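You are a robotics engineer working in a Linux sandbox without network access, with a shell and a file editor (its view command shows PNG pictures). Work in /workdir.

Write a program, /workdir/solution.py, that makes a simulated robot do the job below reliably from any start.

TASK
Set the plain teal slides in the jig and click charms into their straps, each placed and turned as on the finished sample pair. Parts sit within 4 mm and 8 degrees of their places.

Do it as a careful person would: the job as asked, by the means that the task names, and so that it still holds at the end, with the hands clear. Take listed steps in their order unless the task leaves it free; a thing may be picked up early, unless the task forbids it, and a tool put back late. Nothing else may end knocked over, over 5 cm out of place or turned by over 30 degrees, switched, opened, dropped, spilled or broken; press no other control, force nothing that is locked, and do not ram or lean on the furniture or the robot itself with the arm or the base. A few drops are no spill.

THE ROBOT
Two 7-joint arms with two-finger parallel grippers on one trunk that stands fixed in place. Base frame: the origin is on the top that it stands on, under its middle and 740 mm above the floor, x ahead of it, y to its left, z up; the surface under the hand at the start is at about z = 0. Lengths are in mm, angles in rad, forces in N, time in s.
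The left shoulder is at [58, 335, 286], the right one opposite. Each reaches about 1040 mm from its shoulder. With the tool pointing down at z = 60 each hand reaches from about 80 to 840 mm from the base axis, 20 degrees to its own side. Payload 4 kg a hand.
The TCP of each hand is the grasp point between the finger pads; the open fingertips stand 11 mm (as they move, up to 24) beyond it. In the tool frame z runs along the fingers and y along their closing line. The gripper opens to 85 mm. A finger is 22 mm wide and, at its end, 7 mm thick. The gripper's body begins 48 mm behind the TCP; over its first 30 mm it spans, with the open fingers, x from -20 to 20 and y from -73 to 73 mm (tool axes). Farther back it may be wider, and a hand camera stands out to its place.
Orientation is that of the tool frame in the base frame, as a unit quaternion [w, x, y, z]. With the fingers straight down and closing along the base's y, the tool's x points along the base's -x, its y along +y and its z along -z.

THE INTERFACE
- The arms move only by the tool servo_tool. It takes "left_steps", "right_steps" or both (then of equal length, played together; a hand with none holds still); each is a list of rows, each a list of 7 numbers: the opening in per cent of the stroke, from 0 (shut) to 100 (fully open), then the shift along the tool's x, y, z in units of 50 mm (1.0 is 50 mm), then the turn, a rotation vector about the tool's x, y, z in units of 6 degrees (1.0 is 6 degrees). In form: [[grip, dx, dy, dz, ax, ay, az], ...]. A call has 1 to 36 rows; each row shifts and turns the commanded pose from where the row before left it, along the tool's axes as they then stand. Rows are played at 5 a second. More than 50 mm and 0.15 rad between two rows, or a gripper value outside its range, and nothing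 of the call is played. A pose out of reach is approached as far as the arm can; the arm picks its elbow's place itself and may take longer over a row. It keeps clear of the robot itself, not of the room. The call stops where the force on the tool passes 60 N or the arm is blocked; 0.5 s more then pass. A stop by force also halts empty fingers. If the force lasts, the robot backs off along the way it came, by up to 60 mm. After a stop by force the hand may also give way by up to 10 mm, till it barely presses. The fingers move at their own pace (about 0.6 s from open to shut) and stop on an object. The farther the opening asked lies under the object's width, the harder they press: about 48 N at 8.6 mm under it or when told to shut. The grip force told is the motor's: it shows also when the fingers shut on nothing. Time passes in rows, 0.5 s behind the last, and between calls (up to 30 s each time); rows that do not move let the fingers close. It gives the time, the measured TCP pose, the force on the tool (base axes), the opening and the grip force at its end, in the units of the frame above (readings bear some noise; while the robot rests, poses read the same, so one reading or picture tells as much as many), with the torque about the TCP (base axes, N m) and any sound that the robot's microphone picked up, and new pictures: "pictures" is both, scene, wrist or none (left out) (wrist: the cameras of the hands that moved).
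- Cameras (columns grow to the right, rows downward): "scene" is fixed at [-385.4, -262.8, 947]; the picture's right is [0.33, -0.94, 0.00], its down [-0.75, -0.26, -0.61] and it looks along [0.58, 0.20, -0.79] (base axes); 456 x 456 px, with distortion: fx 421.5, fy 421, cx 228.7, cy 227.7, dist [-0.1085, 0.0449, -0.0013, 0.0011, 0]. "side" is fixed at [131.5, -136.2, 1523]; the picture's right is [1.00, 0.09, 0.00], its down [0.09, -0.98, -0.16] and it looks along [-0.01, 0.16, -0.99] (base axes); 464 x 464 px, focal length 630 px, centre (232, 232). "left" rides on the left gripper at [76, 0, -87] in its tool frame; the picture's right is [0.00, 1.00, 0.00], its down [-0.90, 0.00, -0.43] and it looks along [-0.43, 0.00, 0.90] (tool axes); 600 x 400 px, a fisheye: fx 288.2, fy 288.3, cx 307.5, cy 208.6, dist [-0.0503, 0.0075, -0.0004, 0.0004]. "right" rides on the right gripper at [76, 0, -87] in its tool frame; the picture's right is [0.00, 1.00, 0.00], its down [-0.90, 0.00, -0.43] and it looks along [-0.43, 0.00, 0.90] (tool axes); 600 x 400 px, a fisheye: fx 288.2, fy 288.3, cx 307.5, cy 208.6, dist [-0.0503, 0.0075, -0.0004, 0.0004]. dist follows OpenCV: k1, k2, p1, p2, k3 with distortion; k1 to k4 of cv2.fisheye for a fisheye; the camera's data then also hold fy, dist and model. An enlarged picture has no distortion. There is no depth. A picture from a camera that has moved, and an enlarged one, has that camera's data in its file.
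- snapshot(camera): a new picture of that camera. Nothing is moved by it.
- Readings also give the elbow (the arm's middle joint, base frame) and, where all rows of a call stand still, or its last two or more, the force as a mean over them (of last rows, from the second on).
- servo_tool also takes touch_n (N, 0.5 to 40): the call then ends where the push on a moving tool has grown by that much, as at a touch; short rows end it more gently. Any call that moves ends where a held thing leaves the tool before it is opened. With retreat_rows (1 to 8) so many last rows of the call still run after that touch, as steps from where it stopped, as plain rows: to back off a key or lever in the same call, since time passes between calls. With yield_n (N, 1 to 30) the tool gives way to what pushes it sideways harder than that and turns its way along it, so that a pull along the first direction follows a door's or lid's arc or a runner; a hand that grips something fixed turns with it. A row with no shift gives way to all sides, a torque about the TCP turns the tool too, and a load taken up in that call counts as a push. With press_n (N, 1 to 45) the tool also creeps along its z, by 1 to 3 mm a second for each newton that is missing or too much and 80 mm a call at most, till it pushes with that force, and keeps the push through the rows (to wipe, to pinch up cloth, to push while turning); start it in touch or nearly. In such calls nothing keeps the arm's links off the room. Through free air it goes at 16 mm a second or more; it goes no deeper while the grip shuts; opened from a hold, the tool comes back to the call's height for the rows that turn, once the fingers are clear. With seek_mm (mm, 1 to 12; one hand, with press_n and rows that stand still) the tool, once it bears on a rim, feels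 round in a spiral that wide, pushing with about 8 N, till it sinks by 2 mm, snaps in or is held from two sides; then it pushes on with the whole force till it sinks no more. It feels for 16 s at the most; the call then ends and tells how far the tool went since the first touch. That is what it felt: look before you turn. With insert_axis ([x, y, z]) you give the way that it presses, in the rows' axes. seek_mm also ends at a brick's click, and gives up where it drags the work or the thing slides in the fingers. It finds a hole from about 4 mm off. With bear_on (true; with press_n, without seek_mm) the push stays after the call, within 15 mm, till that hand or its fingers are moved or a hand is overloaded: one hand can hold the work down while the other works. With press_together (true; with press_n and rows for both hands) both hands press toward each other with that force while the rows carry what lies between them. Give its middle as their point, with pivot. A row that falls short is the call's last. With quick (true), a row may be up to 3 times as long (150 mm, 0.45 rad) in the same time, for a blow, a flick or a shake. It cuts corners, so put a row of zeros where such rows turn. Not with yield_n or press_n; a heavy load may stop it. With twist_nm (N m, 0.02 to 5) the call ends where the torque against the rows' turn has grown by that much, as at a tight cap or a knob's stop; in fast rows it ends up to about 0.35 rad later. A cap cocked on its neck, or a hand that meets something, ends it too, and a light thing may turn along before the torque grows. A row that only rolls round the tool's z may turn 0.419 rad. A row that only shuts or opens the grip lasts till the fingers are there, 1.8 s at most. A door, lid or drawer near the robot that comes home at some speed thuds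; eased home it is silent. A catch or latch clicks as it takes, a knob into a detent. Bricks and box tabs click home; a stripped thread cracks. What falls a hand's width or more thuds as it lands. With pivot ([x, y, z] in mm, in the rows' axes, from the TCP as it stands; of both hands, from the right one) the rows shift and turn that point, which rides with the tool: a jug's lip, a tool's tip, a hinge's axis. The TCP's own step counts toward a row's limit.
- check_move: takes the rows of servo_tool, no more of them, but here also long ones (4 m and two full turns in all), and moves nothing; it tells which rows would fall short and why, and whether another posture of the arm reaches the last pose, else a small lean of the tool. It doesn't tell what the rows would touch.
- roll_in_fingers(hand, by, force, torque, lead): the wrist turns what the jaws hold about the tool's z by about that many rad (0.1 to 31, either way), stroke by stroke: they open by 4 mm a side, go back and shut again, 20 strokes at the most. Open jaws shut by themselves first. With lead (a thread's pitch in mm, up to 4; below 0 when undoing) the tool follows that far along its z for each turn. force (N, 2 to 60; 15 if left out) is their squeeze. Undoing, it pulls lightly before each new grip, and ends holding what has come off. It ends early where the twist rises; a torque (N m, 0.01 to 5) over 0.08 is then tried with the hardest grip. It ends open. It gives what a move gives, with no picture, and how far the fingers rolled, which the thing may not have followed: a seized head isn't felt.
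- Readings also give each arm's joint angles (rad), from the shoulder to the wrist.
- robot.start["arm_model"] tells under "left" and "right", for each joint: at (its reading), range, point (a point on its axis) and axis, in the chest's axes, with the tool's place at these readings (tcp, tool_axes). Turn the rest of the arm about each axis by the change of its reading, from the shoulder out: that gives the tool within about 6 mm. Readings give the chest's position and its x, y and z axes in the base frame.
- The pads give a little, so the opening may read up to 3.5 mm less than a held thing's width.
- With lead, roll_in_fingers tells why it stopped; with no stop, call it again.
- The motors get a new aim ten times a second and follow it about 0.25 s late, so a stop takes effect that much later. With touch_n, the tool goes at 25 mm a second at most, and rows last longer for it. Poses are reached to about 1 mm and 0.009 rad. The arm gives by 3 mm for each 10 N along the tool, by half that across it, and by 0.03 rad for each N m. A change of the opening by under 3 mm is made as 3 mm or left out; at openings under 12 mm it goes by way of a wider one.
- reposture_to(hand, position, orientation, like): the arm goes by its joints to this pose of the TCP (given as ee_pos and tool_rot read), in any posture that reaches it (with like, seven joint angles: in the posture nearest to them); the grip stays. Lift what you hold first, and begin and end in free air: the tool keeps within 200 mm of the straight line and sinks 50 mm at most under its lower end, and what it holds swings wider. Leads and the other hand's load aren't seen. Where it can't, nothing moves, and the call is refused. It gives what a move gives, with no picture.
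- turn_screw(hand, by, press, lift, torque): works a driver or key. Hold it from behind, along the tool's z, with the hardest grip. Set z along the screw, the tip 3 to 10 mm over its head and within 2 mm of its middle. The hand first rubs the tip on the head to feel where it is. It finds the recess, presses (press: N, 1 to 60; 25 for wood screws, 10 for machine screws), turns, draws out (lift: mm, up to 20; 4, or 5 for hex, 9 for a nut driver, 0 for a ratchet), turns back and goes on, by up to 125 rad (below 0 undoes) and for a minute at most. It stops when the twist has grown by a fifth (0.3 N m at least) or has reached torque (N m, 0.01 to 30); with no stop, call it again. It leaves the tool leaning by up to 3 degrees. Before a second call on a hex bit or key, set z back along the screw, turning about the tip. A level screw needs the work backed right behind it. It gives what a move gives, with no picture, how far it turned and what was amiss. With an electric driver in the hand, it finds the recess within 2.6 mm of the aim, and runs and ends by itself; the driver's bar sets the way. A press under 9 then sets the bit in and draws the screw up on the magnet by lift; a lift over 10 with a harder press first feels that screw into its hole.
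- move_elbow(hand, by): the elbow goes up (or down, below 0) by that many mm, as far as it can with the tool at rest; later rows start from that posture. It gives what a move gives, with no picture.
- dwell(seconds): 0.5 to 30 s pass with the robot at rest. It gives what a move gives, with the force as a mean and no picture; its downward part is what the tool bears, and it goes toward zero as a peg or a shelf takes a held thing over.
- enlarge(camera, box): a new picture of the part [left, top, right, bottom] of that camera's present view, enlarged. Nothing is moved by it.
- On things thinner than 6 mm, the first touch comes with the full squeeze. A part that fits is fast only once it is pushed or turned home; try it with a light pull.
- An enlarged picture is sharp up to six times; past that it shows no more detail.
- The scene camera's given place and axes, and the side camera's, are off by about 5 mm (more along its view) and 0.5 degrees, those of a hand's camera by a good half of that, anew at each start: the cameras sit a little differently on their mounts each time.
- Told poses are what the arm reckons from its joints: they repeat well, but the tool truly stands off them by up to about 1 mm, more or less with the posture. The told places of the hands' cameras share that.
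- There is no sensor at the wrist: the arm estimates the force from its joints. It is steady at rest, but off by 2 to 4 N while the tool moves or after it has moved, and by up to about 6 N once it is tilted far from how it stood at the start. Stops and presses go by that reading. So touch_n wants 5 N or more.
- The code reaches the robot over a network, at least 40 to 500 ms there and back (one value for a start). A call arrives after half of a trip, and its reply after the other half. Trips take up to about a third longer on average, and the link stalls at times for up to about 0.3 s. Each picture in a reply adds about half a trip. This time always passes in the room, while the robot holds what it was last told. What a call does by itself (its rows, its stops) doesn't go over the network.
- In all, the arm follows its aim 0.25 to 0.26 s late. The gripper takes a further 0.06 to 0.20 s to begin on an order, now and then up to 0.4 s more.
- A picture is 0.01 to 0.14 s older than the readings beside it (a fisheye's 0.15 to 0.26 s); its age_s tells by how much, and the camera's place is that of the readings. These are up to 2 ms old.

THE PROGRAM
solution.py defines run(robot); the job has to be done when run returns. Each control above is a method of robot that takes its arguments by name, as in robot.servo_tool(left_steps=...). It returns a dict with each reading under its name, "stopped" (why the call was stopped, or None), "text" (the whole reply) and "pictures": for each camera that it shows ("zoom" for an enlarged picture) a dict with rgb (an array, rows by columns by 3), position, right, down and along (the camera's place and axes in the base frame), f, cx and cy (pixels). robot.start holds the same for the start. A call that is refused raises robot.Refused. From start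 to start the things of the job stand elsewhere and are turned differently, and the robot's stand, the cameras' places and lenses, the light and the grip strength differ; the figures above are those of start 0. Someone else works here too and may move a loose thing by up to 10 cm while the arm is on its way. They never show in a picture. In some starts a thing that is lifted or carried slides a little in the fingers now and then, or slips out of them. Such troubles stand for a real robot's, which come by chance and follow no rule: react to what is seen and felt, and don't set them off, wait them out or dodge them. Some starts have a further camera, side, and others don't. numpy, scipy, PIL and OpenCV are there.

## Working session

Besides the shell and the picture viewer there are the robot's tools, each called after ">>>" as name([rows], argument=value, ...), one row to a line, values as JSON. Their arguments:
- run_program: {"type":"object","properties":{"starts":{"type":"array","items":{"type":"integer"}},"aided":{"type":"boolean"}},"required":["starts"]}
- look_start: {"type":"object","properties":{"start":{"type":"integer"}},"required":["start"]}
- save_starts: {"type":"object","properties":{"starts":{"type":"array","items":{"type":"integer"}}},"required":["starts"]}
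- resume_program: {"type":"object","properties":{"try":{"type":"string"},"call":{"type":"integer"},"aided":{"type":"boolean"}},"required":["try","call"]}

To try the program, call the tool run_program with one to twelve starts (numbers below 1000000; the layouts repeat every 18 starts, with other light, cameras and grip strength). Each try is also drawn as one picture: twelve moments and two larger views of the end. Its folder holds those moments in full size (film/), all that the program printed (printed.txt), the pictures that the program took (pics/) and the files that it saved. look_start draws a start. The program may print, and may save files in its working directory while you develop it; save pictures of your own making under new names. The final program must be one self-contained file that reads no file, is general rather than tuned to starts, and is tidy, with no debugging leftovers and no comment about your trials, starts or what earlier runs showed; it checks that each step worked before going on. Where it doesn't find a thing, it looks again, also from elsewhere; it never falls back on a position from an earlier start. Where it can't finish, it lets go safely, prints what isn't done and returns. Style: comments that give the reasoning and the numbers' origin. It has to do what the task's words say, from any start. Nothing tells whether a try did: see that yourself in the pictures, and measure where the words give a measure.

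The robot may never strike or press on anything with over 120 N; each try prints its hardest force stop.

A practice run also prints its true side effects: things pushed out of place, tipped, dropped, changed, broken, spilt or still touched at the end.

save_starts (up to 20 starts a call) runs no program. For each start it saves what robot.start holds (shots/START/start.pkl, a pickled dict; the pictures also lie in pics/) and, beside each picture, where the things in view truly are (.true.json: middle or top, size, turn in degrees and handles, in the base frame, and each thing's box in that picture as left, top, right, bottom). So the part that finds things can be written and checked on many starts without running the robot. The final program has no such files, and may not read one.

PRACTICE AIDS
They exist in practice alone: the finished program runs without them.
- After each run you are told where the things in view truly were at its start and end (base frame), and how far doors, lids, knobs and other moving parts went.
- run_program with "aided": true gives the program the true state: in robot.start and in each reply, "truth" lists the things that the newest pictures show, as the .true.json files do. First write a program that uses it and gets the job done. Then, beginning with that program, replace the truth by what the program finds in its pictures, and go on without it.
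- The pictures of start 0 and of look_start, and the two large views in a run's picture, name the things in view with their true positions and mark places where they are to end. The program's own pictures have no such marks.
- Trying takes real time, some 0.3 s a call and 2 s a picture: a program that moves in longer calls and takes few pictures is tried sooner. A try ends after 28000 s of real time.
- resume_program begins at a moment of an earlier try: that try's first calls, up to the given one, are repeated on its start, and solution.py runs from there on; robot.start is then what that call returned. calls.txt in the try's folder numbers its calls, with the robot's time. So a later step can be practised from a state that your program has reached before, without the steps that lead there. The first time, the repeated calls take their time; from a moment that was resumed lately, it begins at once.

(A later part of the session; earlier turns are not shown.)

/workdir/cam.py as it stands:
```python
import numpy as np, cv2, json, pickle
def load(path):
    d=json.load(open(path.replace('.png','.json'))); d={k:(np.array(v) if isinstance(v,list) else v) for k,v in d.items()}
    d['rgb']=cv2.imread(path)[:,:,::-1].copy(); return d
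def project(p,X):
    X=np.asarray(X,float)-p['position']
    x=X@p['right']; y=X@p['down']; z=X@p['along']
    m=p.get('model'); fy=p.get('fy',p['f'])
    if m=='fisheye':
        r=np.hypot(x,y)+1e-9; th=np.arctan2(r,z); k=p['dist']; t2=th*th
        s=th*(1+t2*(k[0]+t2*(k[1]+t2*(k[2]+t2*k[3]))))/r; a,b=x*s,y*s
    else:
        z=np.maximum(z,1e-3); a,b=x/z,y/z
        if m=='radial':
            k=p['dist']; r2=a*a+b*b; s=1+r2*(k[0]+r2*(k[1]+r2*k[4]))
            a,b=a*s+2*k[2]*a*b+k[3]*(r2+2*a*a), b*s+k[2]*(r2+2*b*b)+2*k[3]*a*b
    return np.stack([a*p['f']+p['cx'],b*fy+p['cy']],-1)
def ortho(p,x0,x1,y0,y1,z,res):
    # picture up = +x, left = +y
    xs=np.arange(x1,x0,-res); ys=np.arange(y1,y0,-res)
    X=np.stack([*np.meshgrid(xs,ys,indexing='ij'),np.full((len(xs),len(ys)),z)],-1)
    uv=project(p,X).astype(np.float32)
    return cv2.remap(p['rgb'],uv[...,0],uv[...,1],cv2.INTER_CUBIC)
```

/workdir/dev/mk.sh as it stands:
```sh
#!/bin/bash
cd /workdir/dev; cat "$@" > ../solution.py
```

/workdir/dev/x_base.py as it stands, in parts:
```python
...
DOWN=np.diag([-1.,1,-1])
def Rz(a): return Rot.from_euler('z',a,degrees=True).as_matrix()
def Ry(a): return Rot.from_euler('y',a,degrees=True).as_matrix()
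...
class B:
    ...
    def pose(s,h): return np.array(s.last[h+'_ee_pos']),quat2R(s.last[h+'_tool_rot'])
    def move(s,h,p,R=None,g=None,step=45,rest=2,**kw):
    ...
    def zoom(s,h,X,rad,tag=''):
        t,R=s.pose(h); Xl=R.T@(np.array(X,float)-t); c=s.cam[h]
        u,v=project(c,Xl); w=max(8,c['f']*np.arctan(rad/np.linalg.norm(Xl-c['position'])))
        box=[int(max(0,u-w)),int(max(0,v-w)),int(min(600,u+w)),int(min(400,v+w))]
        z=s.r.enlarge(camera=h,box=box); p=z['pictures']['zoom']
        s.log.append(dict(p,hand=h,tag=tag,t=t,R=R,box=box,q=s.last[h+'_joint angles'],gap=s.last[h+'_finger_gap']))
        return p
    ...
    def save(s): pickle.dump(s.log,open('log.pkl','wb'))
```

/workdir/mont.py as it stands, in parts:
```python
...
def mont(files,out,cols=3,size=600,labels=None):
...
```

```bash
cd /workdir; cat > /tmp/a.py <<'E'
import sys; sys.path.insert(0,'/workdir')
from cam import *; from mont import mont
L=pickle.load(open('runs/004_start0/log.pkl','rb'))
for i,p in enumerate(L): print(i,p['hand'],p['tag'],p['t'],np.round(p['q'],2),p['f'],p['box'])
mont([p['rgb'][:,:,::-1] for p in L if p['tag']=='cal'],'/tmp/m1.png',7,250)
mont([p['rgb'][:,:,::-1] for p in L if p['tag'] in('heart45','star')],'/tmp/m2.png',4,400)
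mont([p['rgb'][:,:,::-1] for p in L if p['tag'] in('sample','jig','slide')][1:],'/tmp/m3.png',2,600)
E
python3 /tmp/a.py
```

```text
0 right cal [ 279.2 -159.6  162.6] [-0.29  0.36 -1.18  2.22  0.46  0.83  1.95] 533.4 [173, 74, 440, 342]
1 right cal [ 289.8 -185.4  162.8] [-0.49  0.54 -1.44  2.22  0.66  0.96  2.59] 536.3 [174, 76, 441, 342]
2 right cal [ 315.4 -195.3  162. ] [-0.49  0.95 -1.74  2.18  0.96  1.35  3.03] 532.9 [174, 74, 442, 342]
3 right cal [ 328.1 -189.8  163.1] [-0.2   1.5  -2.22  2.15  1.11  2.05  3.06] 530.2 [172, 71, 440, 339]
4 right cal [ 314.4 -255.2  134.1] [-0.76  1.75 -2.36  2.37  1.14  1.8   3.04] 535.4 [174, 74, 441, 341]
5 right cal [ 328.  -146.8  164.8] [-0.1   1.16 -1.63  1.78  0.88  1.76  2.22] 530.9 [174, 73, 442, 342]
6 right cal [ 231.8 -158.   138.1] [ 0.07  0.5  -1.51  2.53  1.13  0.98  0.8 ] 523.2 [167, 75, 437, 345]
7 right cal [ 291.  -134.3  163. ] [-0.27  0.65 -1.44  2.14  0.76  1.06  0.78] 535.4 [173, 74, 440, 341]
8 right cal [ 315.2 -124.5  161.9] [-0.19  0.53 -1.2   2.08  0.62  0.95  0.23] 534.3 [174, 75, 441, 343]
9 right cal [209.  -54.5 178.1] [ 0.67  0.63 -1.12  1.97  0.8   1.42  0.19] 711.2 [199, 100, 415, 316]
10 right cal [ 305.5 -160.1  108.7] [-0.3   0.96 -1.52  2.23  1.08  1.18  1.33] 379.9 [142, 42, 473, 374]
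11 right heart45 [ 288.1 -215.6   92.5] [-0.36  0.83 -1.5   2.53  1.32  1.03  1.04] 2238.3 [169, 155, 228, 214]
12 right heart45 [ 311.9 -287.6   71.9] [-0.7   1.2  -1.51  2.17  1.03  1.37  1.77] 2238.3 [273, 174, 341, 241]
13 right heart45 [ 290.4 -267.6   72.4] [-0.31  1.28 -1.66  2.37  1.18  1.65  2.66] 2238.3 [272, 174, 340, 242]
14 right heart45 [ 291.1 -309.    72.4] [-1.12  0.91 -1.37  2.47  1.1   0.71  0.48] 2238.3 [273, 173, 340, 241]
15 right star [ 281.9 -298.1   72.9] [-1.01  0.98 -1.5   2.53  1.25  0.88  0.39] 2049.6 [228, 85, 299, 156]
16 right star [ 268.1 -239.1   73.9] [-0.55  1.23 -1.58  2.27  1.03  1.33  1.5 ] 2238.3 [273, 174, 341, 241]
17 right star [ 247.3 -218.2   73.1] [-0.06  1.31 -1.69  2.38  1.13  1.65  2.4 ] 2238.3 [274, 174, 341, 241]
18 right star [ 247.5 -226.1   73.4] [ 0.01  1.13 -1.6   2.53  1.21  1.48  2.87] 2238.3 [288, 192, 354, 259]
19 left cal [ 279.4 -159.9  161.8] [ 0.75  0.79 -0.74  1.37  0.55  1.19  1.59] 533.8 [173, 75, 441, 342]
20 left cal [ 290.9 -133.9  163. ] [ 0.61  0.82 -0.94  1.44  0.68  1.23  2.3 ] 535.9 [173, 75, 440, 342]
21 left cal [ 315.2 -124.3  162.4] [ 0.51  0.91 -1.11  1.44  0.82  1.3   3.04] 532.9 [173, 74, 441, 342]
22 left cal [ 324.3 -128.7  162. ] [ 0.53  1.49 -2.02  1.41  1.56  2.02  3.06] 526.9 [173, 70, 442, 339]
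23 left cal [315.9 -64.9 134. ] [ 0.09  1.56 -1.99  2.03  1.6   1.58  2.59] 535.9 [173, 75, 440, 342]
24 left cal [ 327.  -172.1  165.4] [ 0.76  1.27 -1.38  0.67  1.02  1.96  2.45] 536.3 [174, 75, 441, 342]
25 left cal [ 219.8 -159.4  133.7] [ 1.12  0.75 -0.65  1.62  0.98  1.16  0.96] 535.4 [173, 74, 440, 341]
26 left cal [ 290.3 -184.5  162.8] [ 0.81  0.83 -0.69  1.25  0.52  1.24  0.85] 533.2 [173, 73, 440, 341]
27 left cal [ 304.6 -159.9  108.3] [ 0.68  0.92 -0.83  1.4   0.71  1.14  1.53] 378.8 [142, 43, 474, 375]
28 left sample [614.9  80.9 176.7] [ 0.31  1.26 -0.65  0.19  0.46  2.04  2.66] 1364.2 [273, 196, 389, 313]
29 left sample [615.1  79.8 176.8] [ 0.31  1.27 -0.65  0.18  0.46  2.05  2.66] 1210.2 [144, 197, 253, 306]
30 left jig [346.   44.7 225.2] [ 0.17  0.69 -0.76  1.44  0.12  1.47  2.24] 679.2 [195, 96, 419, 320]
31 left jig [229.2  45.1 155.4] [ 0.86  0.27 -0.49  2.2   0.59  0.72  1.36] 560.0 [178, 79, 437, 338]
32 left slide [265.9 222.4 250.6] [-0.39  0.33 -0.89  1.9   0.04  1.42  2.6 ] 744.8 [203, 103, 411, 311]
```

View /tmp/m1.png

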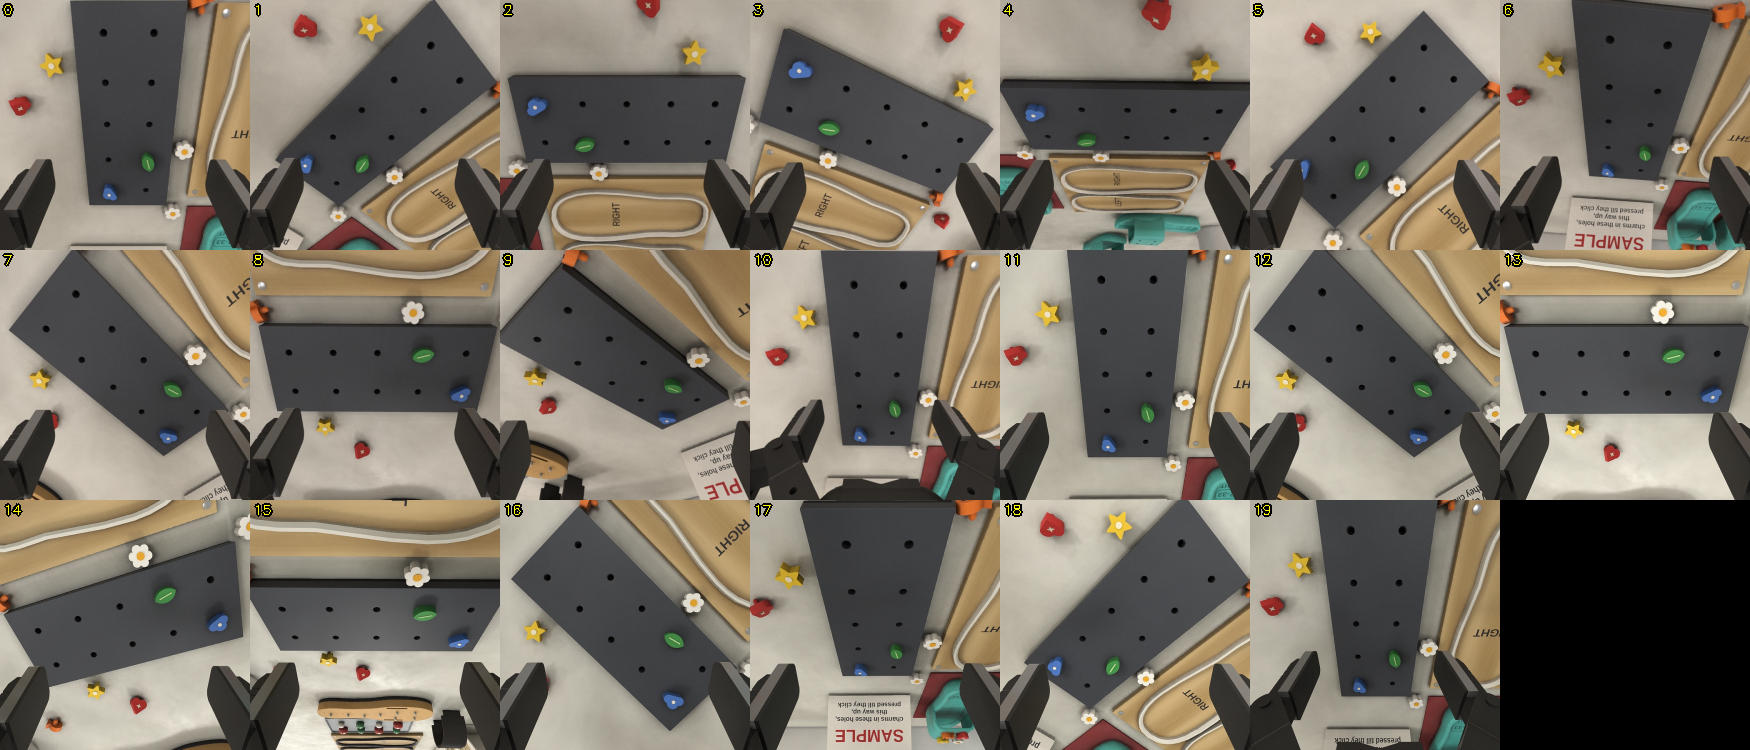

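View /tmp/m2.png

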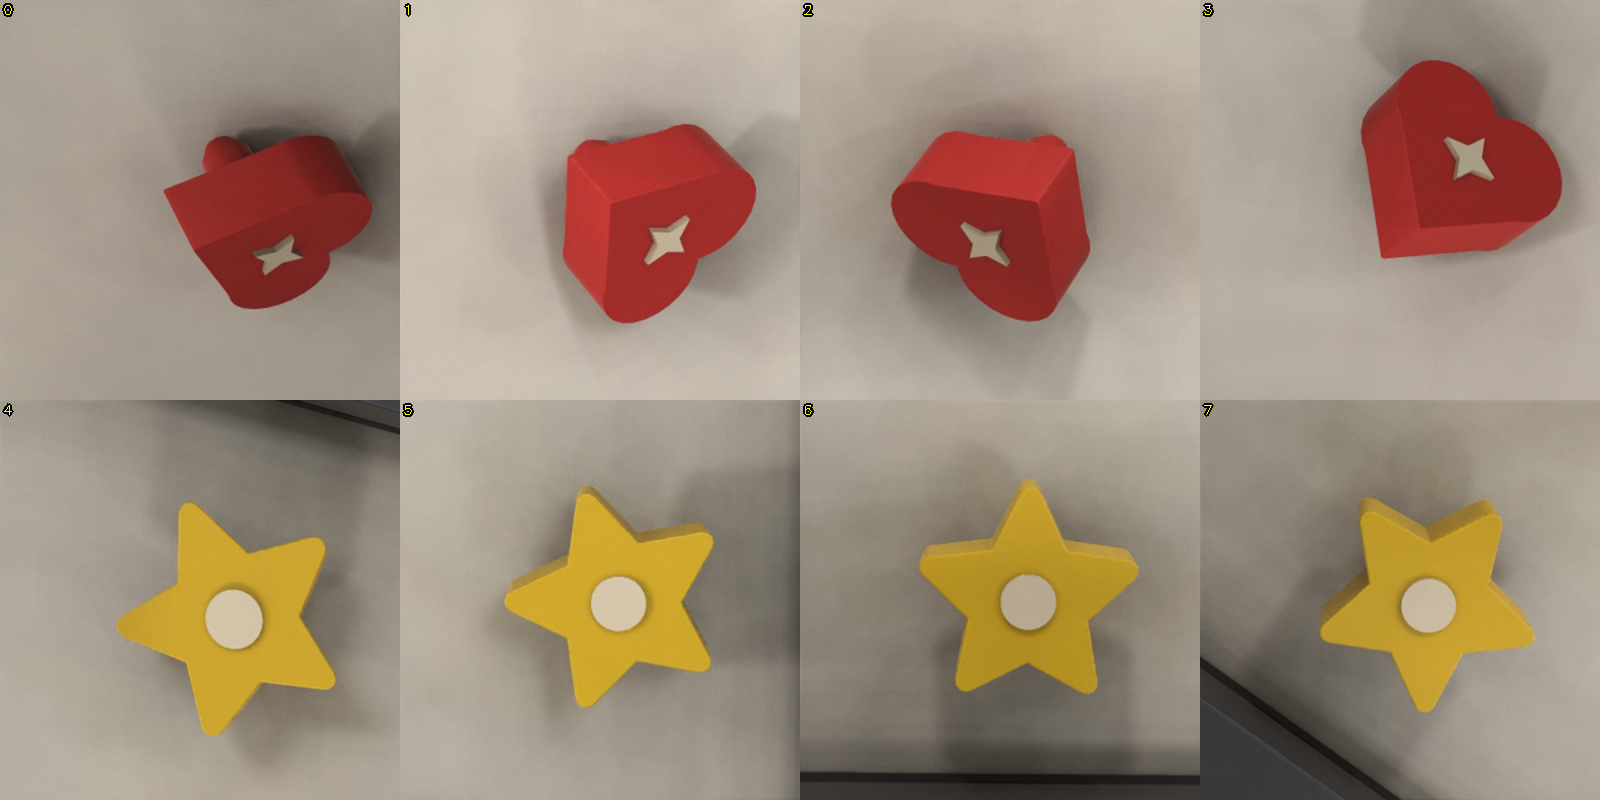

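View /tmp/m3.png

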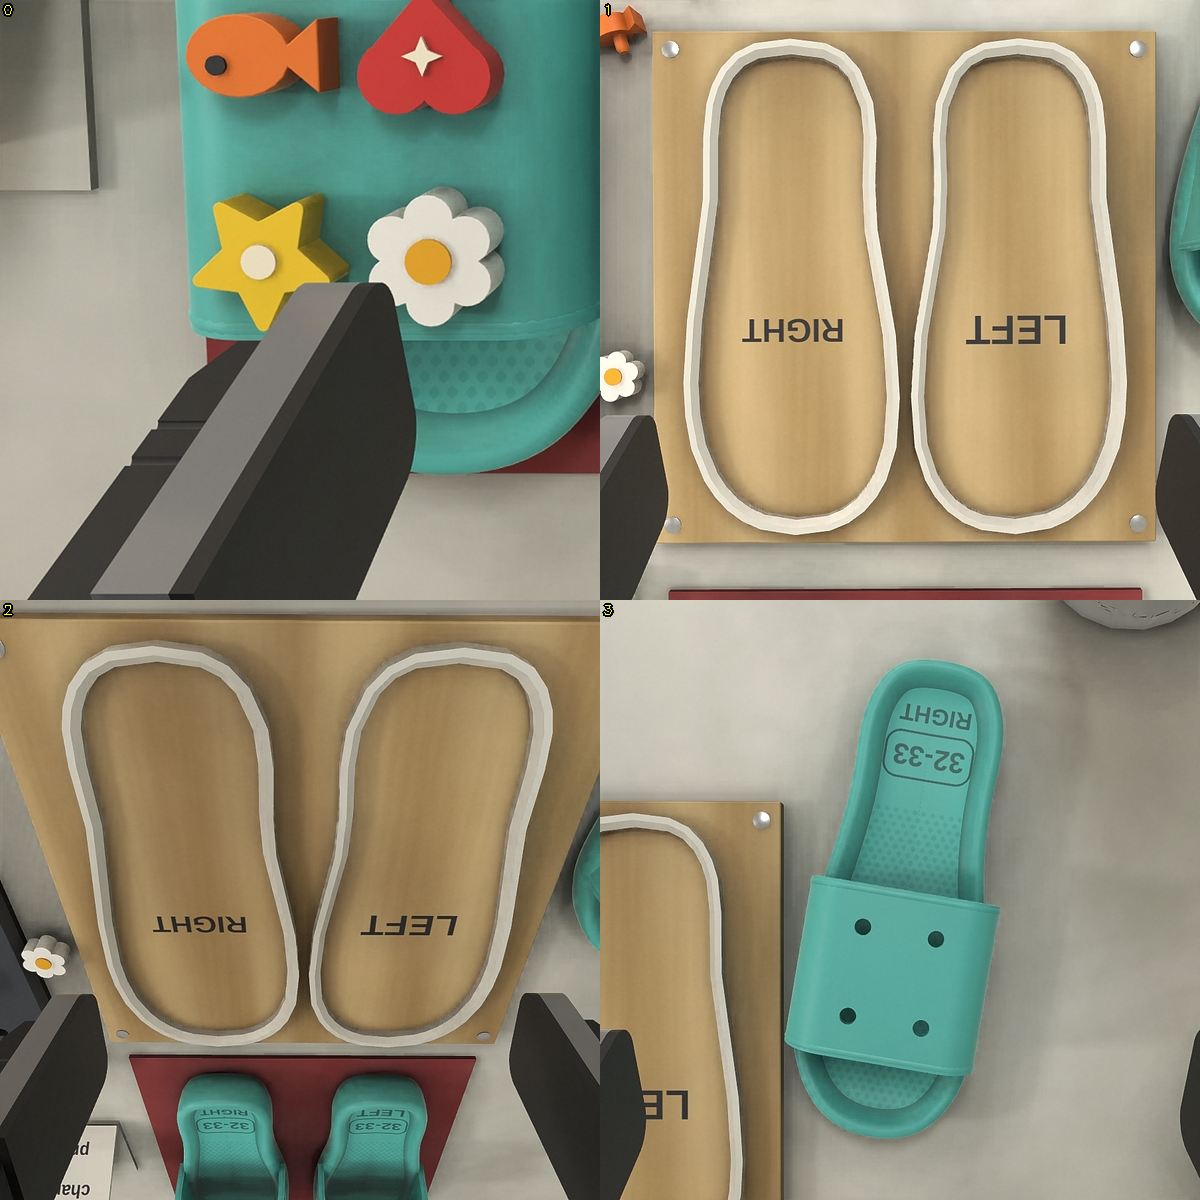

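```bash
cd /workdir; cat > /tmp/a.py <<'E'
import sys; sys.path.insert(0,'/workdir')
from cam import *
from scipy.spatial.transform import Rotation as Rot
from scipy.optimize import least_squares
np.set_printoptions(precision=2,suppress=True,linewidth=150)
L=pickle.load(open('runs/004_start0/log.pkl','rb'))
H=np.array([[x,y,14.] for x in (215,265,315,365,415) for y in(-185,-135) if (x,y) not in((365,-135),(415,-185))])
def hole(p,X):
    r=.1;g=ortho(p,X[0]-10,X[0]+10,X[1]-10,X[1]+10,14,r).astype(float).mean(2)
    g=cv2.GaussianBlur(g,(0,0),2)
    bg=np.median(g); m=(g<(bg+g.min())/2).astype(np.uint8)
    n,lab,st,c=cv2.connectedComponentsWithStats(m)
    if n<2: return
    k=1+np.argmax(st[1:,4]); d=2*np.sqrt(st[k,4]/np.pi)*r
    if not 6<d<10 or bg<20 or abs(st[k,2]-st[k,3])>10: return
    return project(p,[X[0]+10-c[k,1]*r,X[1]+10-c[k,0]*r,14]),d
for h in('right','left'):
    obs=[]
    for p in L:
        if p['tag']=='cal' and p['hand']==h:
            for j,X in enumerate(H):
                o=hole(p,X)
                if o is not None: obs.append((p,j,o[0],o[1]))
    print(h,len(obs),np.median([o[3] for o in obs]))
    def cor(p,x):
        Rc=np.stack([p['right'],p['down'],p['along']],1)
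        Rn=Rc@Rot.from_rotvec(x[3:6]/100).as_matrix()
        return dict(p,position=p['position']+p['R']@x[:3],right=Rn[:,0],down=Rn[:,1],along=Rn[:,2])
    def res(x):
        P=H+x[6:].reshape(-1,3)
        return np.concatenate([(project(cor(p,x),P[j])-uv)*np.linalg.norm(P[j]-p['position'])/p['f'] for p,j,uv,d in obs])
    s=least_squares(res,np.zeros(6+H.size),loss='soft_l1',f_scale=.3)
    print(s.x[:3],np.degrees(s.x[3:6]/100)); print((H+s.x[6:].reshape(-1,3)).T); r=res(s.x).reshape(-1,2); print('rms',np.sqrt((r**2).mean()))
    print('sd',np.sqrt(np.diag(np.linalg.inv(s.jac.T@s.jac)))[:9]*.3)
    for p in L:
        k=[i for i,o in enumerate(obs) if o[0] is p]
        if k: print(len(k),r[k].mean(0),r[k].std(0))
    pickle.dump(s.x[:6],open(f'/tmp/he_{h}.pkl','wb'))
# kinematics
st=pickle.load(open('shots/0/start.pkl','rb'))
for h in('left','right'):
    m=st['arm_model'][h]
    for p in L[::3]:
        if p['hand']!=h: continue
        R=np.eye(3);t=np.zeros(3)
        for a,pt,q,q0 in zip(m['axis'],m['point'],p['q'],m['at']):
            Ri=Rot.from_rotvec(np.array(a)*(q-q0)).as_matrix(); t=t+R@(pt-Ri@pt); R=R@Ri
        print(h,R@m['tcp']+t+st['chest position']-p['t'],np.degrees(Rot.from_matrix((R@np.array(m['tool_axes']).T).T@p['R']).as_rotvec()))
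E
python3 /tmp/a.py
```

```text
right 88 7.088610131186306
[ 1.2 -3.7 -3.5] [-0.22  0.31 -0.35]
[[ 214.5   214.26  264.86  264.63  315.22  315.01  365.59  415.77]
 [-185.49 -135.16 -185.31 -134.95 -185.13 -134.76 -184.96 -134.38]
 [  13.52   13.48   13.47   13.41   13.41   13.37   13.42   13.36]]
rms 0.20221335804483664
sd [0.52 0.34 1.18 0.13 0.13 0.32 0.51 0.35 0.28]
8 [-0.22 -0.22] [0.1  0.03]
8 [ 0.11 -0.18] [0.09 0.07]
8 [ 0.05 -0.16] [0.07 0.06]
8 [-0.43  0.12] [0.08 0.06]
8 [-0.04  0.25] [0.02 0.02]
8 [0.11 0.14] [0.04 0.07]
8 [-0.4 -0.1] [0.03 0.04]
8 [0.22 0.04] [0.09 0.05]
8 [0.03 0.28] [0.07 0.03]
8 [ 0.15 -0.02] [0.03 0.04]
8 [ 0.11 -0.11] [0.04 0.14]
left 72 7.559298251720689
[-2.12 -0.98  4.55] [-0.13 -0.16  0.65]
[[ 214.56  215.1   264.61  265.13  314.7   315.21  364.85  415.5 ]
 [-184.42 -134.39 -184.97 -134.89 -185.49 -135.44 -186.04 -136.47]
 [  12.82   12.77   12.72   12.7    12.63   12.61   12.53   12.42]]
rms 0.21096264291795344
sd [0.55 0.41 1.2  0.17 0.16 0.43 0.51 0.47 0.35]
8 [-0.14  0.06] [0.04 0.01]
8 [0.07 0.13] [0.03 0.03]
8 [0.31 0.23] [0.05 0.05]
8 [-0.14 -0.02] [0.03 0.04]
8 [-0.13 -0.61] [0.09 0.26]
8 [-0.   -0.19] [0.06 0.06]
8 [-0.08  0.12] [0.04 0.08]
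8 [ 0.15 -0.04] [0.09 0.06]
8 [0.03 0.  ] [0.02 0.02]
left [-0.86 -0.07 -0.3 ] [-0.12  0.06  0.02]
left [0.37 0.27 0.33] [ 0.04  0.02 -0.03]
left [0.82 0.6  0.02] [ 0.07  0.07 -0.03]
left [ 0.06  0.04 -0.22] [-0.03 -0.11 -0.07]
right [-0.35 -0.35 -0.21] [-0.13 -0.03  0.11]
right [ 0.7  -0.25  0.02] [-0.1  -0.06  0.02]
right [ 0.36 -0.19  0.13] [-0.01  0.02 -0.05]
right [ 0.65  0.05 -0.02] [-0.02 -0.01  0.05]
right [ 0.36 -0.42 -0.27] [-0.1  -0.11  0.04]
right [-0.    0.15 -0.07] [-0.01 -0.06 -0.05]
right [-0.4 -0.3 -0.3] [0.1  0.03 0.1 ]
```

```bash
cd /workdir; cat > dev/x_kin.py <<'E'
def turn(axis, angle):
    x, y, z = np.asarray(axis, float) / np.linalg.norm(axis)
    K = np.array([[0, -z, y], [z, 0, -x], [-y, x, 0]])
    a = np.asarray(angle, float)[..., None, None]
    return np.eye(3) + np.sin(a) * K + (1 - np.cos(a)) * (K @ K)
def unit(v): return v / np.maximum(np.linalg.norm(v, axis=-1, keepdims=True), 1e-9)
EX,EY,EZ=np.eye(3)
def zyz(M):
    return np.arctan2(M[:,1,2],M[:,0,2]), np.arccos(np.clip(M[:,2,2],-1,1)), np.arctan2(M[:,2,1],-M[:,2,0])
class Arm:
    def __init__(s, m, chest):
        s.at=np.array(m['at']); s.axis=unit(np.array(m['axis'])); s.point=np.array(m['point'])+chest
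        s.tcp=np.array(m['tcp'])+chest; s.tool=Rot.from_matrix(np.array(m['tool_axes']).T).as_matrix(); s.lo,s.hi=np.array(m['range']).T
        R,p,ax,pt=s.fk(np.zeros((1,7)))
        s.R0=R[0]; s.sign=np.sign([ax[0,i,1 if i%2 else 2] for i in range(7)])
        s.shoulder=np.array([*pt[0,0,:2],pt[0,1,2]]); s.upper=pt[0,3,2]-pt[0,1,2]; s.fore=pt[0,5,2]-pt[0,3,2]; s.hand=p[0,2]-pt[0,5,2]
    def fk(s,q):
        n=len(q); R=np.tile(np.eye(3),(n,1,1)); t=np.zeros((n,3)); ax=[];pt=[]
        for i in range(7):
            ax.append(R@s.axis[i]); pt.append(R@s.point[i]+t)
            R=R@turn(s.axis[i],q[:,i]-s.at[i]); t=pt[-1]-R@s.point[i]
        return R@s.tool,R@s.tcp+t,np.stack(ax,1),np.stack(pt,1)
    def ik(s,p,R,sw):
        w=p-R[:,:,2]*s.hand-s.shoulder; d=np.linalg.norm(w,axis=1); u=unit(w)
        up=unit(EZ-u*u[:,2:]); e=up*np.cos(sw)[:,None]+np.cross(u,up)*np.sin(sw)[:,None]
        a=np.arccos(np.clip((s.upper**2+d*d-s.fore**2)/(2*s.upper*d),-1,.999))[:,None]
        z=u*np.cos(a)+e*np.sin(a); y=np.cross(e,u); A=np.stack([np.cross(y,z),y,z],2)
        bend=np.arccos(np.clip((d*d-s.upper**2-s.fore**2)/(2*s.upper*s.fore),-1,.999))
        W=(A@turn(EY,bend)).transpose(0,2,1)@R@s.R0.T
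        q=np.stack([*zyz(A),bend,*zyz(W)],1)*s.sign
        for _ in range(5):
            Rq,pq,ax,pt=s.fk(q)
            err=np.hstack([(p-pq)/300,Rot.from_matrix(R@Rq.transpose(0,2,1)).as_rotvec()])
            J=np.concatenate([np.cross(ax,pq[:,None]-pt)/300,ax],2)
            q=q+(J@np.linalg.solve(J.transpose(0,2,1)@J+1e-4*np.eye(6),err[...,None]))[...,0]
        q=(q+np.pi)%(2*np.pi)-np.pi
        return q,np.where(np.abs(err).max(1)<2e-3,np.minimum(q-s.lo,s.hi-q).min(1),-1)
def R2quat(R):
    x,y,z,w=Rot.from_matrix(R).as_quat(); return [float(w),float(x),float(y),float(z)]
class B2(B):
    def __init__(s,robot):
        B.__init__(s,robot); s.arm={h:Arm(robot.start['arm_model'][h],np.array(robot.start['chest position'])) for h in('left','right')}
    def solve(s,h,p,R):
        sw=np.radians(np.arange(-60,61,15.)); n=len(sw)
        q,m=s.arm[h].ik(np.tile(np.array(p,float),(n,1)),np.tile(R,(n,1,1)),sw)
        c=np.abs(sw)-10*np.minimum(m,.25); k=np.argmin(c)
        return q[k] if m[k]>.04 else None
    def go(s,h,p,R):
        q=s.solve(h,p,R)
        if q is None: print('no ik',h,np.round(p)); return False
        t=s.last['clock']
        try: s.last=s.r.reposture_to(hand=h,position=[float(x) for x in p],orientation=R2quat(R),like=[float(x) for x in q])
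        except s.r.Refused as e: print('refused',h,np.round(p),np.round(q,2),e); return False
        if s.verbose: print('go',h,np.round(p),np.round(s.pose(h)[0]-p,1),'dq',np.round(np.array(s.last[h+'_joint angles'])-q,2),'dt',round(s.last['clock']-t,1),s.last['stopped'],s.last['text'].split('clock')[0])
        return True
    verbose=True
    def look(s,h,X,dist,R,rad,tag='',off=0):
        c=s.cam[h]; a=Ry(off)@c['along']
        if s.go(h,np.array(X)-R@(c['position']+a*dist),R): return s.zoom(h,X,rad,tag)
    def grip(s,h,mm): return s.move(h,s.pose(h)[0],None,g=mm/.85,rest=4)
E
cat > dev/x2.py <<'E'
def run(robot):
    b=B2(robot)
    for h in b.arm: a=b.arm[h]; print(a.sign,a.shoulder,a.upper,a.fore,a.hand,a.R0.round(2))
    b.go('left',[350,300,330],DOWN)
    # own fingers
    b.go('right',[350,-330,60],DOWN)
    for g in (85,40,12,0):
        b.grip('right',g); t,R=b.pose('right'); b.zoom('right',t+R@[0,0,5],max(30,g/2+22),'fingers')
    for g in (85,40,0):
        b.grip('right',g); b.move('right',[400,-330,30],DOWN); r=b.move('right',[400,-330,0],DOWN,step=3,rest=0,touch_n=6)
        print('touch',g,r['right_ee_pos'],r['right_force'],r['right_finger_gap'],r['clock']); b.move('right',[400,-330,40],DOWN)
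    b.go('right',[400,-100,300],DOWN)
    for yaw in (0,90):
        b.go('right',[400,-100,300],Rz(yaw)@DOWN)
        for g in (85,30):
            b.grip('right',g)
            b.look('left',[400,-100,370],420,Rz(-90)@DOWN@Ry(-64.6),130,'gripper')
    b.go('right',[400,-330,300],DOWN); b.grip('right',85)
    b.look('left',[0,0,60],420,Rz(-130)@DOWN@Ry(-30),160,'post')
    b.look('left',[0,0,300],600,Rz(-130)@DOWN@Ry(-55),400,'post')
    b.look('left',[60,-330,100],550,Rz(-110)@DOWN@Ry(-30),200,'base')
    b.look('left',[387,458,30],260,Rz(56+90)@DOWN@Ry(-35),120,'slide')
    b.look('left',[387,458,30],260,Rz(56)@DOWN@Ry(-35),70,'slide')
    b.look('left',[387,458,30],330,Rz(56)@DOWN@Ry(25.4),120,'slide')
    b.look('left',[584,-175,46],330,Rz(-90)@DOWN@Ry(-25),120,'sign')
    for yaw,tilt in [(-90,25),(-45,-10),(-135,-10)]:
        b.look('left',[155,-52,11],200,Rz(yaw)@DOWN@Ry(tilt),20,'heart90')
    b.go('left',[350,300,330],DOWN)
    for yaw,tilt in [(180,25),(135,10),(-135,10)]:
        b.look('right',[163,-286,7],200,Rz(yaw)@DOWN@Ry(tilt),20,'fish90')
    for yaw,tilt in [(0,25),(60,-10),(-30,-10)]:
        b.look('right',[457,-95,9],200,Rz(yaw)@DOWN@Ry(tilt),20,'flower')
    b.save()
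E
dev/mk.sh x_base.py x_kin.py x2.py
```

```text
(no output)
```

>>> run_program(starts=[0])

```text
start 0: the program ran to its end; ended at 224 s after 61 calls; force stops 0; side effects: none; picture: runs/005_start0/film.png
truly, at the start (base frame, mm): plain teal left-foot slide middle [387.0, 458.0, 30.0], turned 146.0 degrees; plain teal right-foot slide middle [234.0, 222.0, 30.0], turned -100.0 degrees; star charm middle [66.0, -211.0, 9.0], turned -134.0 degrees; heart charm middle [291.0, -288.0, 8.0], turned -41.0 degrees; fish charm middle [163.0, -286.0, 7.0], turned -37.0 degrees; flower charm middle [457.0, -95.0, 9.0], turned 46.0 degrees; flower charm middle [351.0, -90.0, 9.0], turned -42.0 degrees; star charm middle [247.0, -239.0, 9.0], turned -37.0 degrees; heart charm middle [155.0, -52.0, 11.0], turned -153.0 degrees; fish charm middle [190.0, -90.0, 7.0], turned -72.0 degrees; sample sign middle [584.0, -175.0, 46.0], turned -90.0 degrees; cloud charm middle [415.0, -186.0, 15.0], turned -150.0 degrees; sandal strap middle [485.0, -520.0, 35.0], turned -95.0 degrees; finished left-foot sample middle [575.0, 98.0, 38.0], turned -90.0 degrees; leaf charm middle [365.0, -135.0, 15.0], turned -75.0 degrees; left-foot massage sole middle [315.0, -445.0, 15.0], turned -92.0 degrees
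truly, at the end (base frame, mm): plain teal left-foot slide middle [387.0, 458.0, 30.0], turned 146.0 degrees; plain teal right-foot slide middle [234.0, 222.0, 30.0], turned -100.0 degrees; star charm middle [66.0, -211.0, 9.0], turned -134.0 degrees; heart charm middle [291.0, -288.0, 8.0], turned -41.0 degrees; fish charm middle [163.0, -286.0, 7.0], turned -37.0 degrees; flower charm middle [457.0, -95.0, 9.0], turned 46.0 degrees; flower charm middle [351.0, -90.0, 9.0], turned -42.0 degrees; star charm middle [247.0, -239.0, 9.0], turned -37.0 degrees; heart charm middle [155.0, -52.0, 11.0], turned -153.0 degrees; fish charm middle [190.0, -90.0, 7.0], turned -72.0 degrees; leaf charm middle [365.0, -135.0, 15.0], turned -75.0 degrees; cloud charm middle [415.0, -186.0, 15.0], turned -150.0 degrees; charm rack middle [315.0, -160.0, 7.0], turned -90.0 degrees; finished right-foot sample middle [575.0, -8.0, 38.0], turned -90.0 degrees; sample sign middle [584.0, -175.0, 46.0], turned -90.0 degrees; finished left-foot sample middle [575.0, 98.0, 38.0], turned -90.0 degrees
1.7, 1.0] 40.6 32.3
short right [ 400 -330    0] [ 400.5 -329.7   24.1] stopped in row 4 (right hand): the force on the tool changed by as much as was asked; the commanded pose now lies on the row's line, as far along as the tool got 
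touch 0 [400.5, -329.7, 24.1] [-0.5, -1.5, 2.8] 0.0 39.2
go right [ 400 -100  300] [0.  0.5 0.9] dq [-0.03  0.   -0.04 -0.01  0.01  0.   -0.02] dt 3.4 None 
go right [ 400 -100  300] [0.4 0.2 0. ] dq [-0.03  0.   -0.04 -0.    0.01  0.   -0.02] dt 1.1 None 
go left [401. 209. 402.] [-0.3  0.  -0. ] dq [-0.01 -0.   -0.02  0.    0.   -0.    0.  ] dt 11.0 None 
go left [401. 209. 402.] [-0.4 -0.1 -0. ] dq [-0.01 -0.   -0.02  0.    0.   -0.    0.  ] dt 1.1 None 
go right [ 400 -100  300] [-0.4 -0.3 -0.1] dq [ 0.02 -0.    0.02  0.01 -0.01 -0.    0.01] dt 15.1 None 
go left [401. 209. 402.] [-0.4 -0.1 -0. ] dq [-0.01 -0.   -0.02  0.    0.   -0.    0.  ] dt 1.1 None 
go left [401. 209. 402.] [-0.4 -0.1 -0. ] dq [-0.01 -0.   -0.02  0.    0.   -0.    0.  ] dt 1.1 None 
go right [ 400 -330  300] [-0.2  0.2 -0.1] dq [ 0.    0.01  0.02  0.   -0.01  0.    0.01] dt 5.7 None 
go left [153. 181. 262.] [-0.  -0.3  0.3] dq [ 0.12  0.02  0.09 -0.    0.01 -0.02 -0.04] dt 6.8 None 
no ik left [307. 365. 413.]
go left [178.  -7. 375.] [ 0.1 -0.3 -0.5] dq [ 0.07  0.01  0.05  0.    0.02 -0.01 -0.02] dt 4.6 None 
go left [481. 394. 131.] [-0.1  0.  -0.3] dq [-0.    0.   -0.01 -0.    0.    0.   -0.01] dt 8.9 None 
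no ik left [323. 364. 131.]
go left [404. 484. 249.] [ 0.   0.  -0.1] dq [-0.02  0.   -0.04 -0.    0.01 -0.   -0.02] dt 8.3 None 
go left [585. -26. 210.] [ 0.  -0.   0.3] dq [ 0.01  0.    0.01 -0.   -0.01  0.    0.01] dt 14.7 None 
refused left [155. -83. 101.] [ 1.59  0.83  0.35  1.44 -0.14  1.34 -2.8 ] it found no way there; nothing moved
go left [137. -33. 102.] [-0.1  0.4 -0.4] dq [-0.06  0.   -0.08 -0.    0.07  0.01 -0.07] dt 13.4 None 
go left [174. -34. 102.] [ 0.2 -0.4 -0.5] dq [ 0.02  0.    0.03  0.   -0.03  0.    0.02] dt 12.7 None 
go left [350 300 330] [ 0.4 -0.2  0.2] dq [ 0.04  0.04 -0.01 -0.    0.04  0.02 -0.06] dt 13.7 None 
no ik right [ 132. -286.   97.]
no ik right [ 158. -281.  102.]
no ik right [ 158. -291.  102.]
go right [488. -95.  99.] [0.2 0.1 0.2] dq [-0.03  0.01 -0.07 -0.01  0.05 -0.   -0.04] dt 16.7 None 
go right [ 444. -117.  100.] [-0.   0.2 -0.5] dq [ 0.03 -0.    0.04  0.   -0.04 -0.    0.04] dt 16.3 None 
go right [435. -82. 100.] [-0.2 -0.4  0.1] dq [ 0.01  0.    0.01 -0.   -0.01  0.    0.01] dt 13.3 None
```

```bash
cd /workdir; head -22 runs/005_start0/printed.txt | cut -c1-200; cat > /tmp/a.py <<'E'
import sys; sys.path.insert(0,'/workdir')
from cam import *; from mont import mont
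L=pickle.load(open('runs/005_start0/log.pkl','rb'))
for i,p in enumerate(L): print(i,p['hand'],p['tag'],p['f'],p['gap'],end='; ')
mont([p['rgb'][:,:,::-1] for p in L if p['tag'] in('fingers','gripper')],'/tmp/m1.png',4,480)
mont([p['rgb'][:,:,::-1] for p in L if p['tag'] not in('fingers','gripper')],'/tmp/m2.png',4,450)
E
python3 /tmp/a.py
```

```text
[-1.  1.  1.  1.  1.  1.  1.] [ 60.2 330.1 285.8] 420.8450300250683 314.39535744877435 309.50013264909194 [[-1.  0. -0.]
 [-0. -1. -0.]
 [-0. -0.  1.]]
[ 1.  1. -1.  1. -1.  1. -1.] [  60.2 -329.9  285.8] 420.8097308206856 314.4104990201723 309.50098394221857 [[-1. -0.  0.]
 [ 0. -1.  0.]
 [ 0.  0.  1.]]
go left [350 300 330] [-0.3  0.2  0.5] dq [ 0.02  0.04 -0.02  0.    0.04  0.02 -0.05] dt 3.4 None 
go right [ 350 -330   60] [-0.1 -0.6  0.3] dq [-0.03  0.01 -0.04  0.    0.04  0.01 -0.03] dt 4.0 None 
short right [ 400 -330    0] [ 400.1 -329.8   10.9] stopped in row 9 (right hand): the force on the tool changed by as much as was asked; the commanded pose now lies on the row's line, as far along as
touch 85 [400.1, -329.8, 10.9] [-0.7, -1.6, 3.3] 85.0 24.9
short right [ 400 -330    0] [ 400.4 -330.5   22.7] stopped in row 6 (right hand): the force on the tool changed by as much as was asked; the commanded pose now lies on the row's line, as far along as
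touch 40 [400.4, -330.5, 22.7] [1.3, -1.7, 1.0] 40.6 32.3
short right [ 400 -330    0] [ 400.5 -329.7   24.1] stopped in row 4 (right hand): the force on the tool changed by as much as was asked; the commanded pose now lies on the row's line, as far along as
touch 0 [400.5, -329.7, 24.1] [-0.5, -1.5, 2.8] 0.0 39.2
go right [ 400 -100  300] [0.  0.5 0.9] dq [-0.03  0.   -0.04 -0.01  0.01  0.   -0.02] dt 3.4 None 
go right [ 400 -100  300] [0.4 0.2 0. ] dq [-0.03  0.   -0.04 -0.    0.01  0.   -0.02] dt 1.1 None 
go left [401. 209. 402.] [-0.3  0.  -0. ] dq [-0.01 -0.   -0.02  0.    0.   -0.    0.  ] dt 11.0 None 
go left [401. 209. 402.] [-0.4 -0.1 -0. ] dq [-0.01 -0.   -0.02  0.    0.   -0.    0.  ] dt 1.1 None 
go right [ 400 -100  300] [-0.4 -0.3 -0.1] dq [ 0.02 -0.    0.02  0.01 -0.01 -0.    0.01] dt 15.1 None 
go left [401. 209. 402.] [-0.4 -0.1 -0. ] dq [-0.01 -0.   -0.02  0.    0.   -0.    0.  ] dt 1.1 None 
go left [401. 209. 402.] [-0.4 -0.1 -0. ] dq [-0.01 -0.   -0.02  0.    0.   -0.    0.  ] dt 1.1 None 
go right [ 400 -330  300] [-0.2  0.2 -0.1] dq [ 0.    0.01  0.02  0.   -0.01  0.    0.01] dt 5.7 None 
0 right fingers 433.8 85.0; 1 right fingers 717.7 39.8; 2 right fingers 1061.8 11.7; 3 right fingers 1061.8 0.0; 4 left gripper 928.5 85.0; 5 left gripper 928.5 85.0; 6 left gripper 928.5 85.0; 7 left gripper 928.5 85.0; 8 left post 737.4 85.0; 9 left base 776.8 85.0; 10 left slide 587.7 85.0; 11 left slide 777.7 85.0; 12 left sign 777.7 85.0; 13 left heart90 2238.3 85.0; 14 left heart90 2238.3 85.0; 15 right flower 2238.3 84.6; 16 right flower 2238.3 84.6; 17 right flower 2238.3 84.6; 
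```

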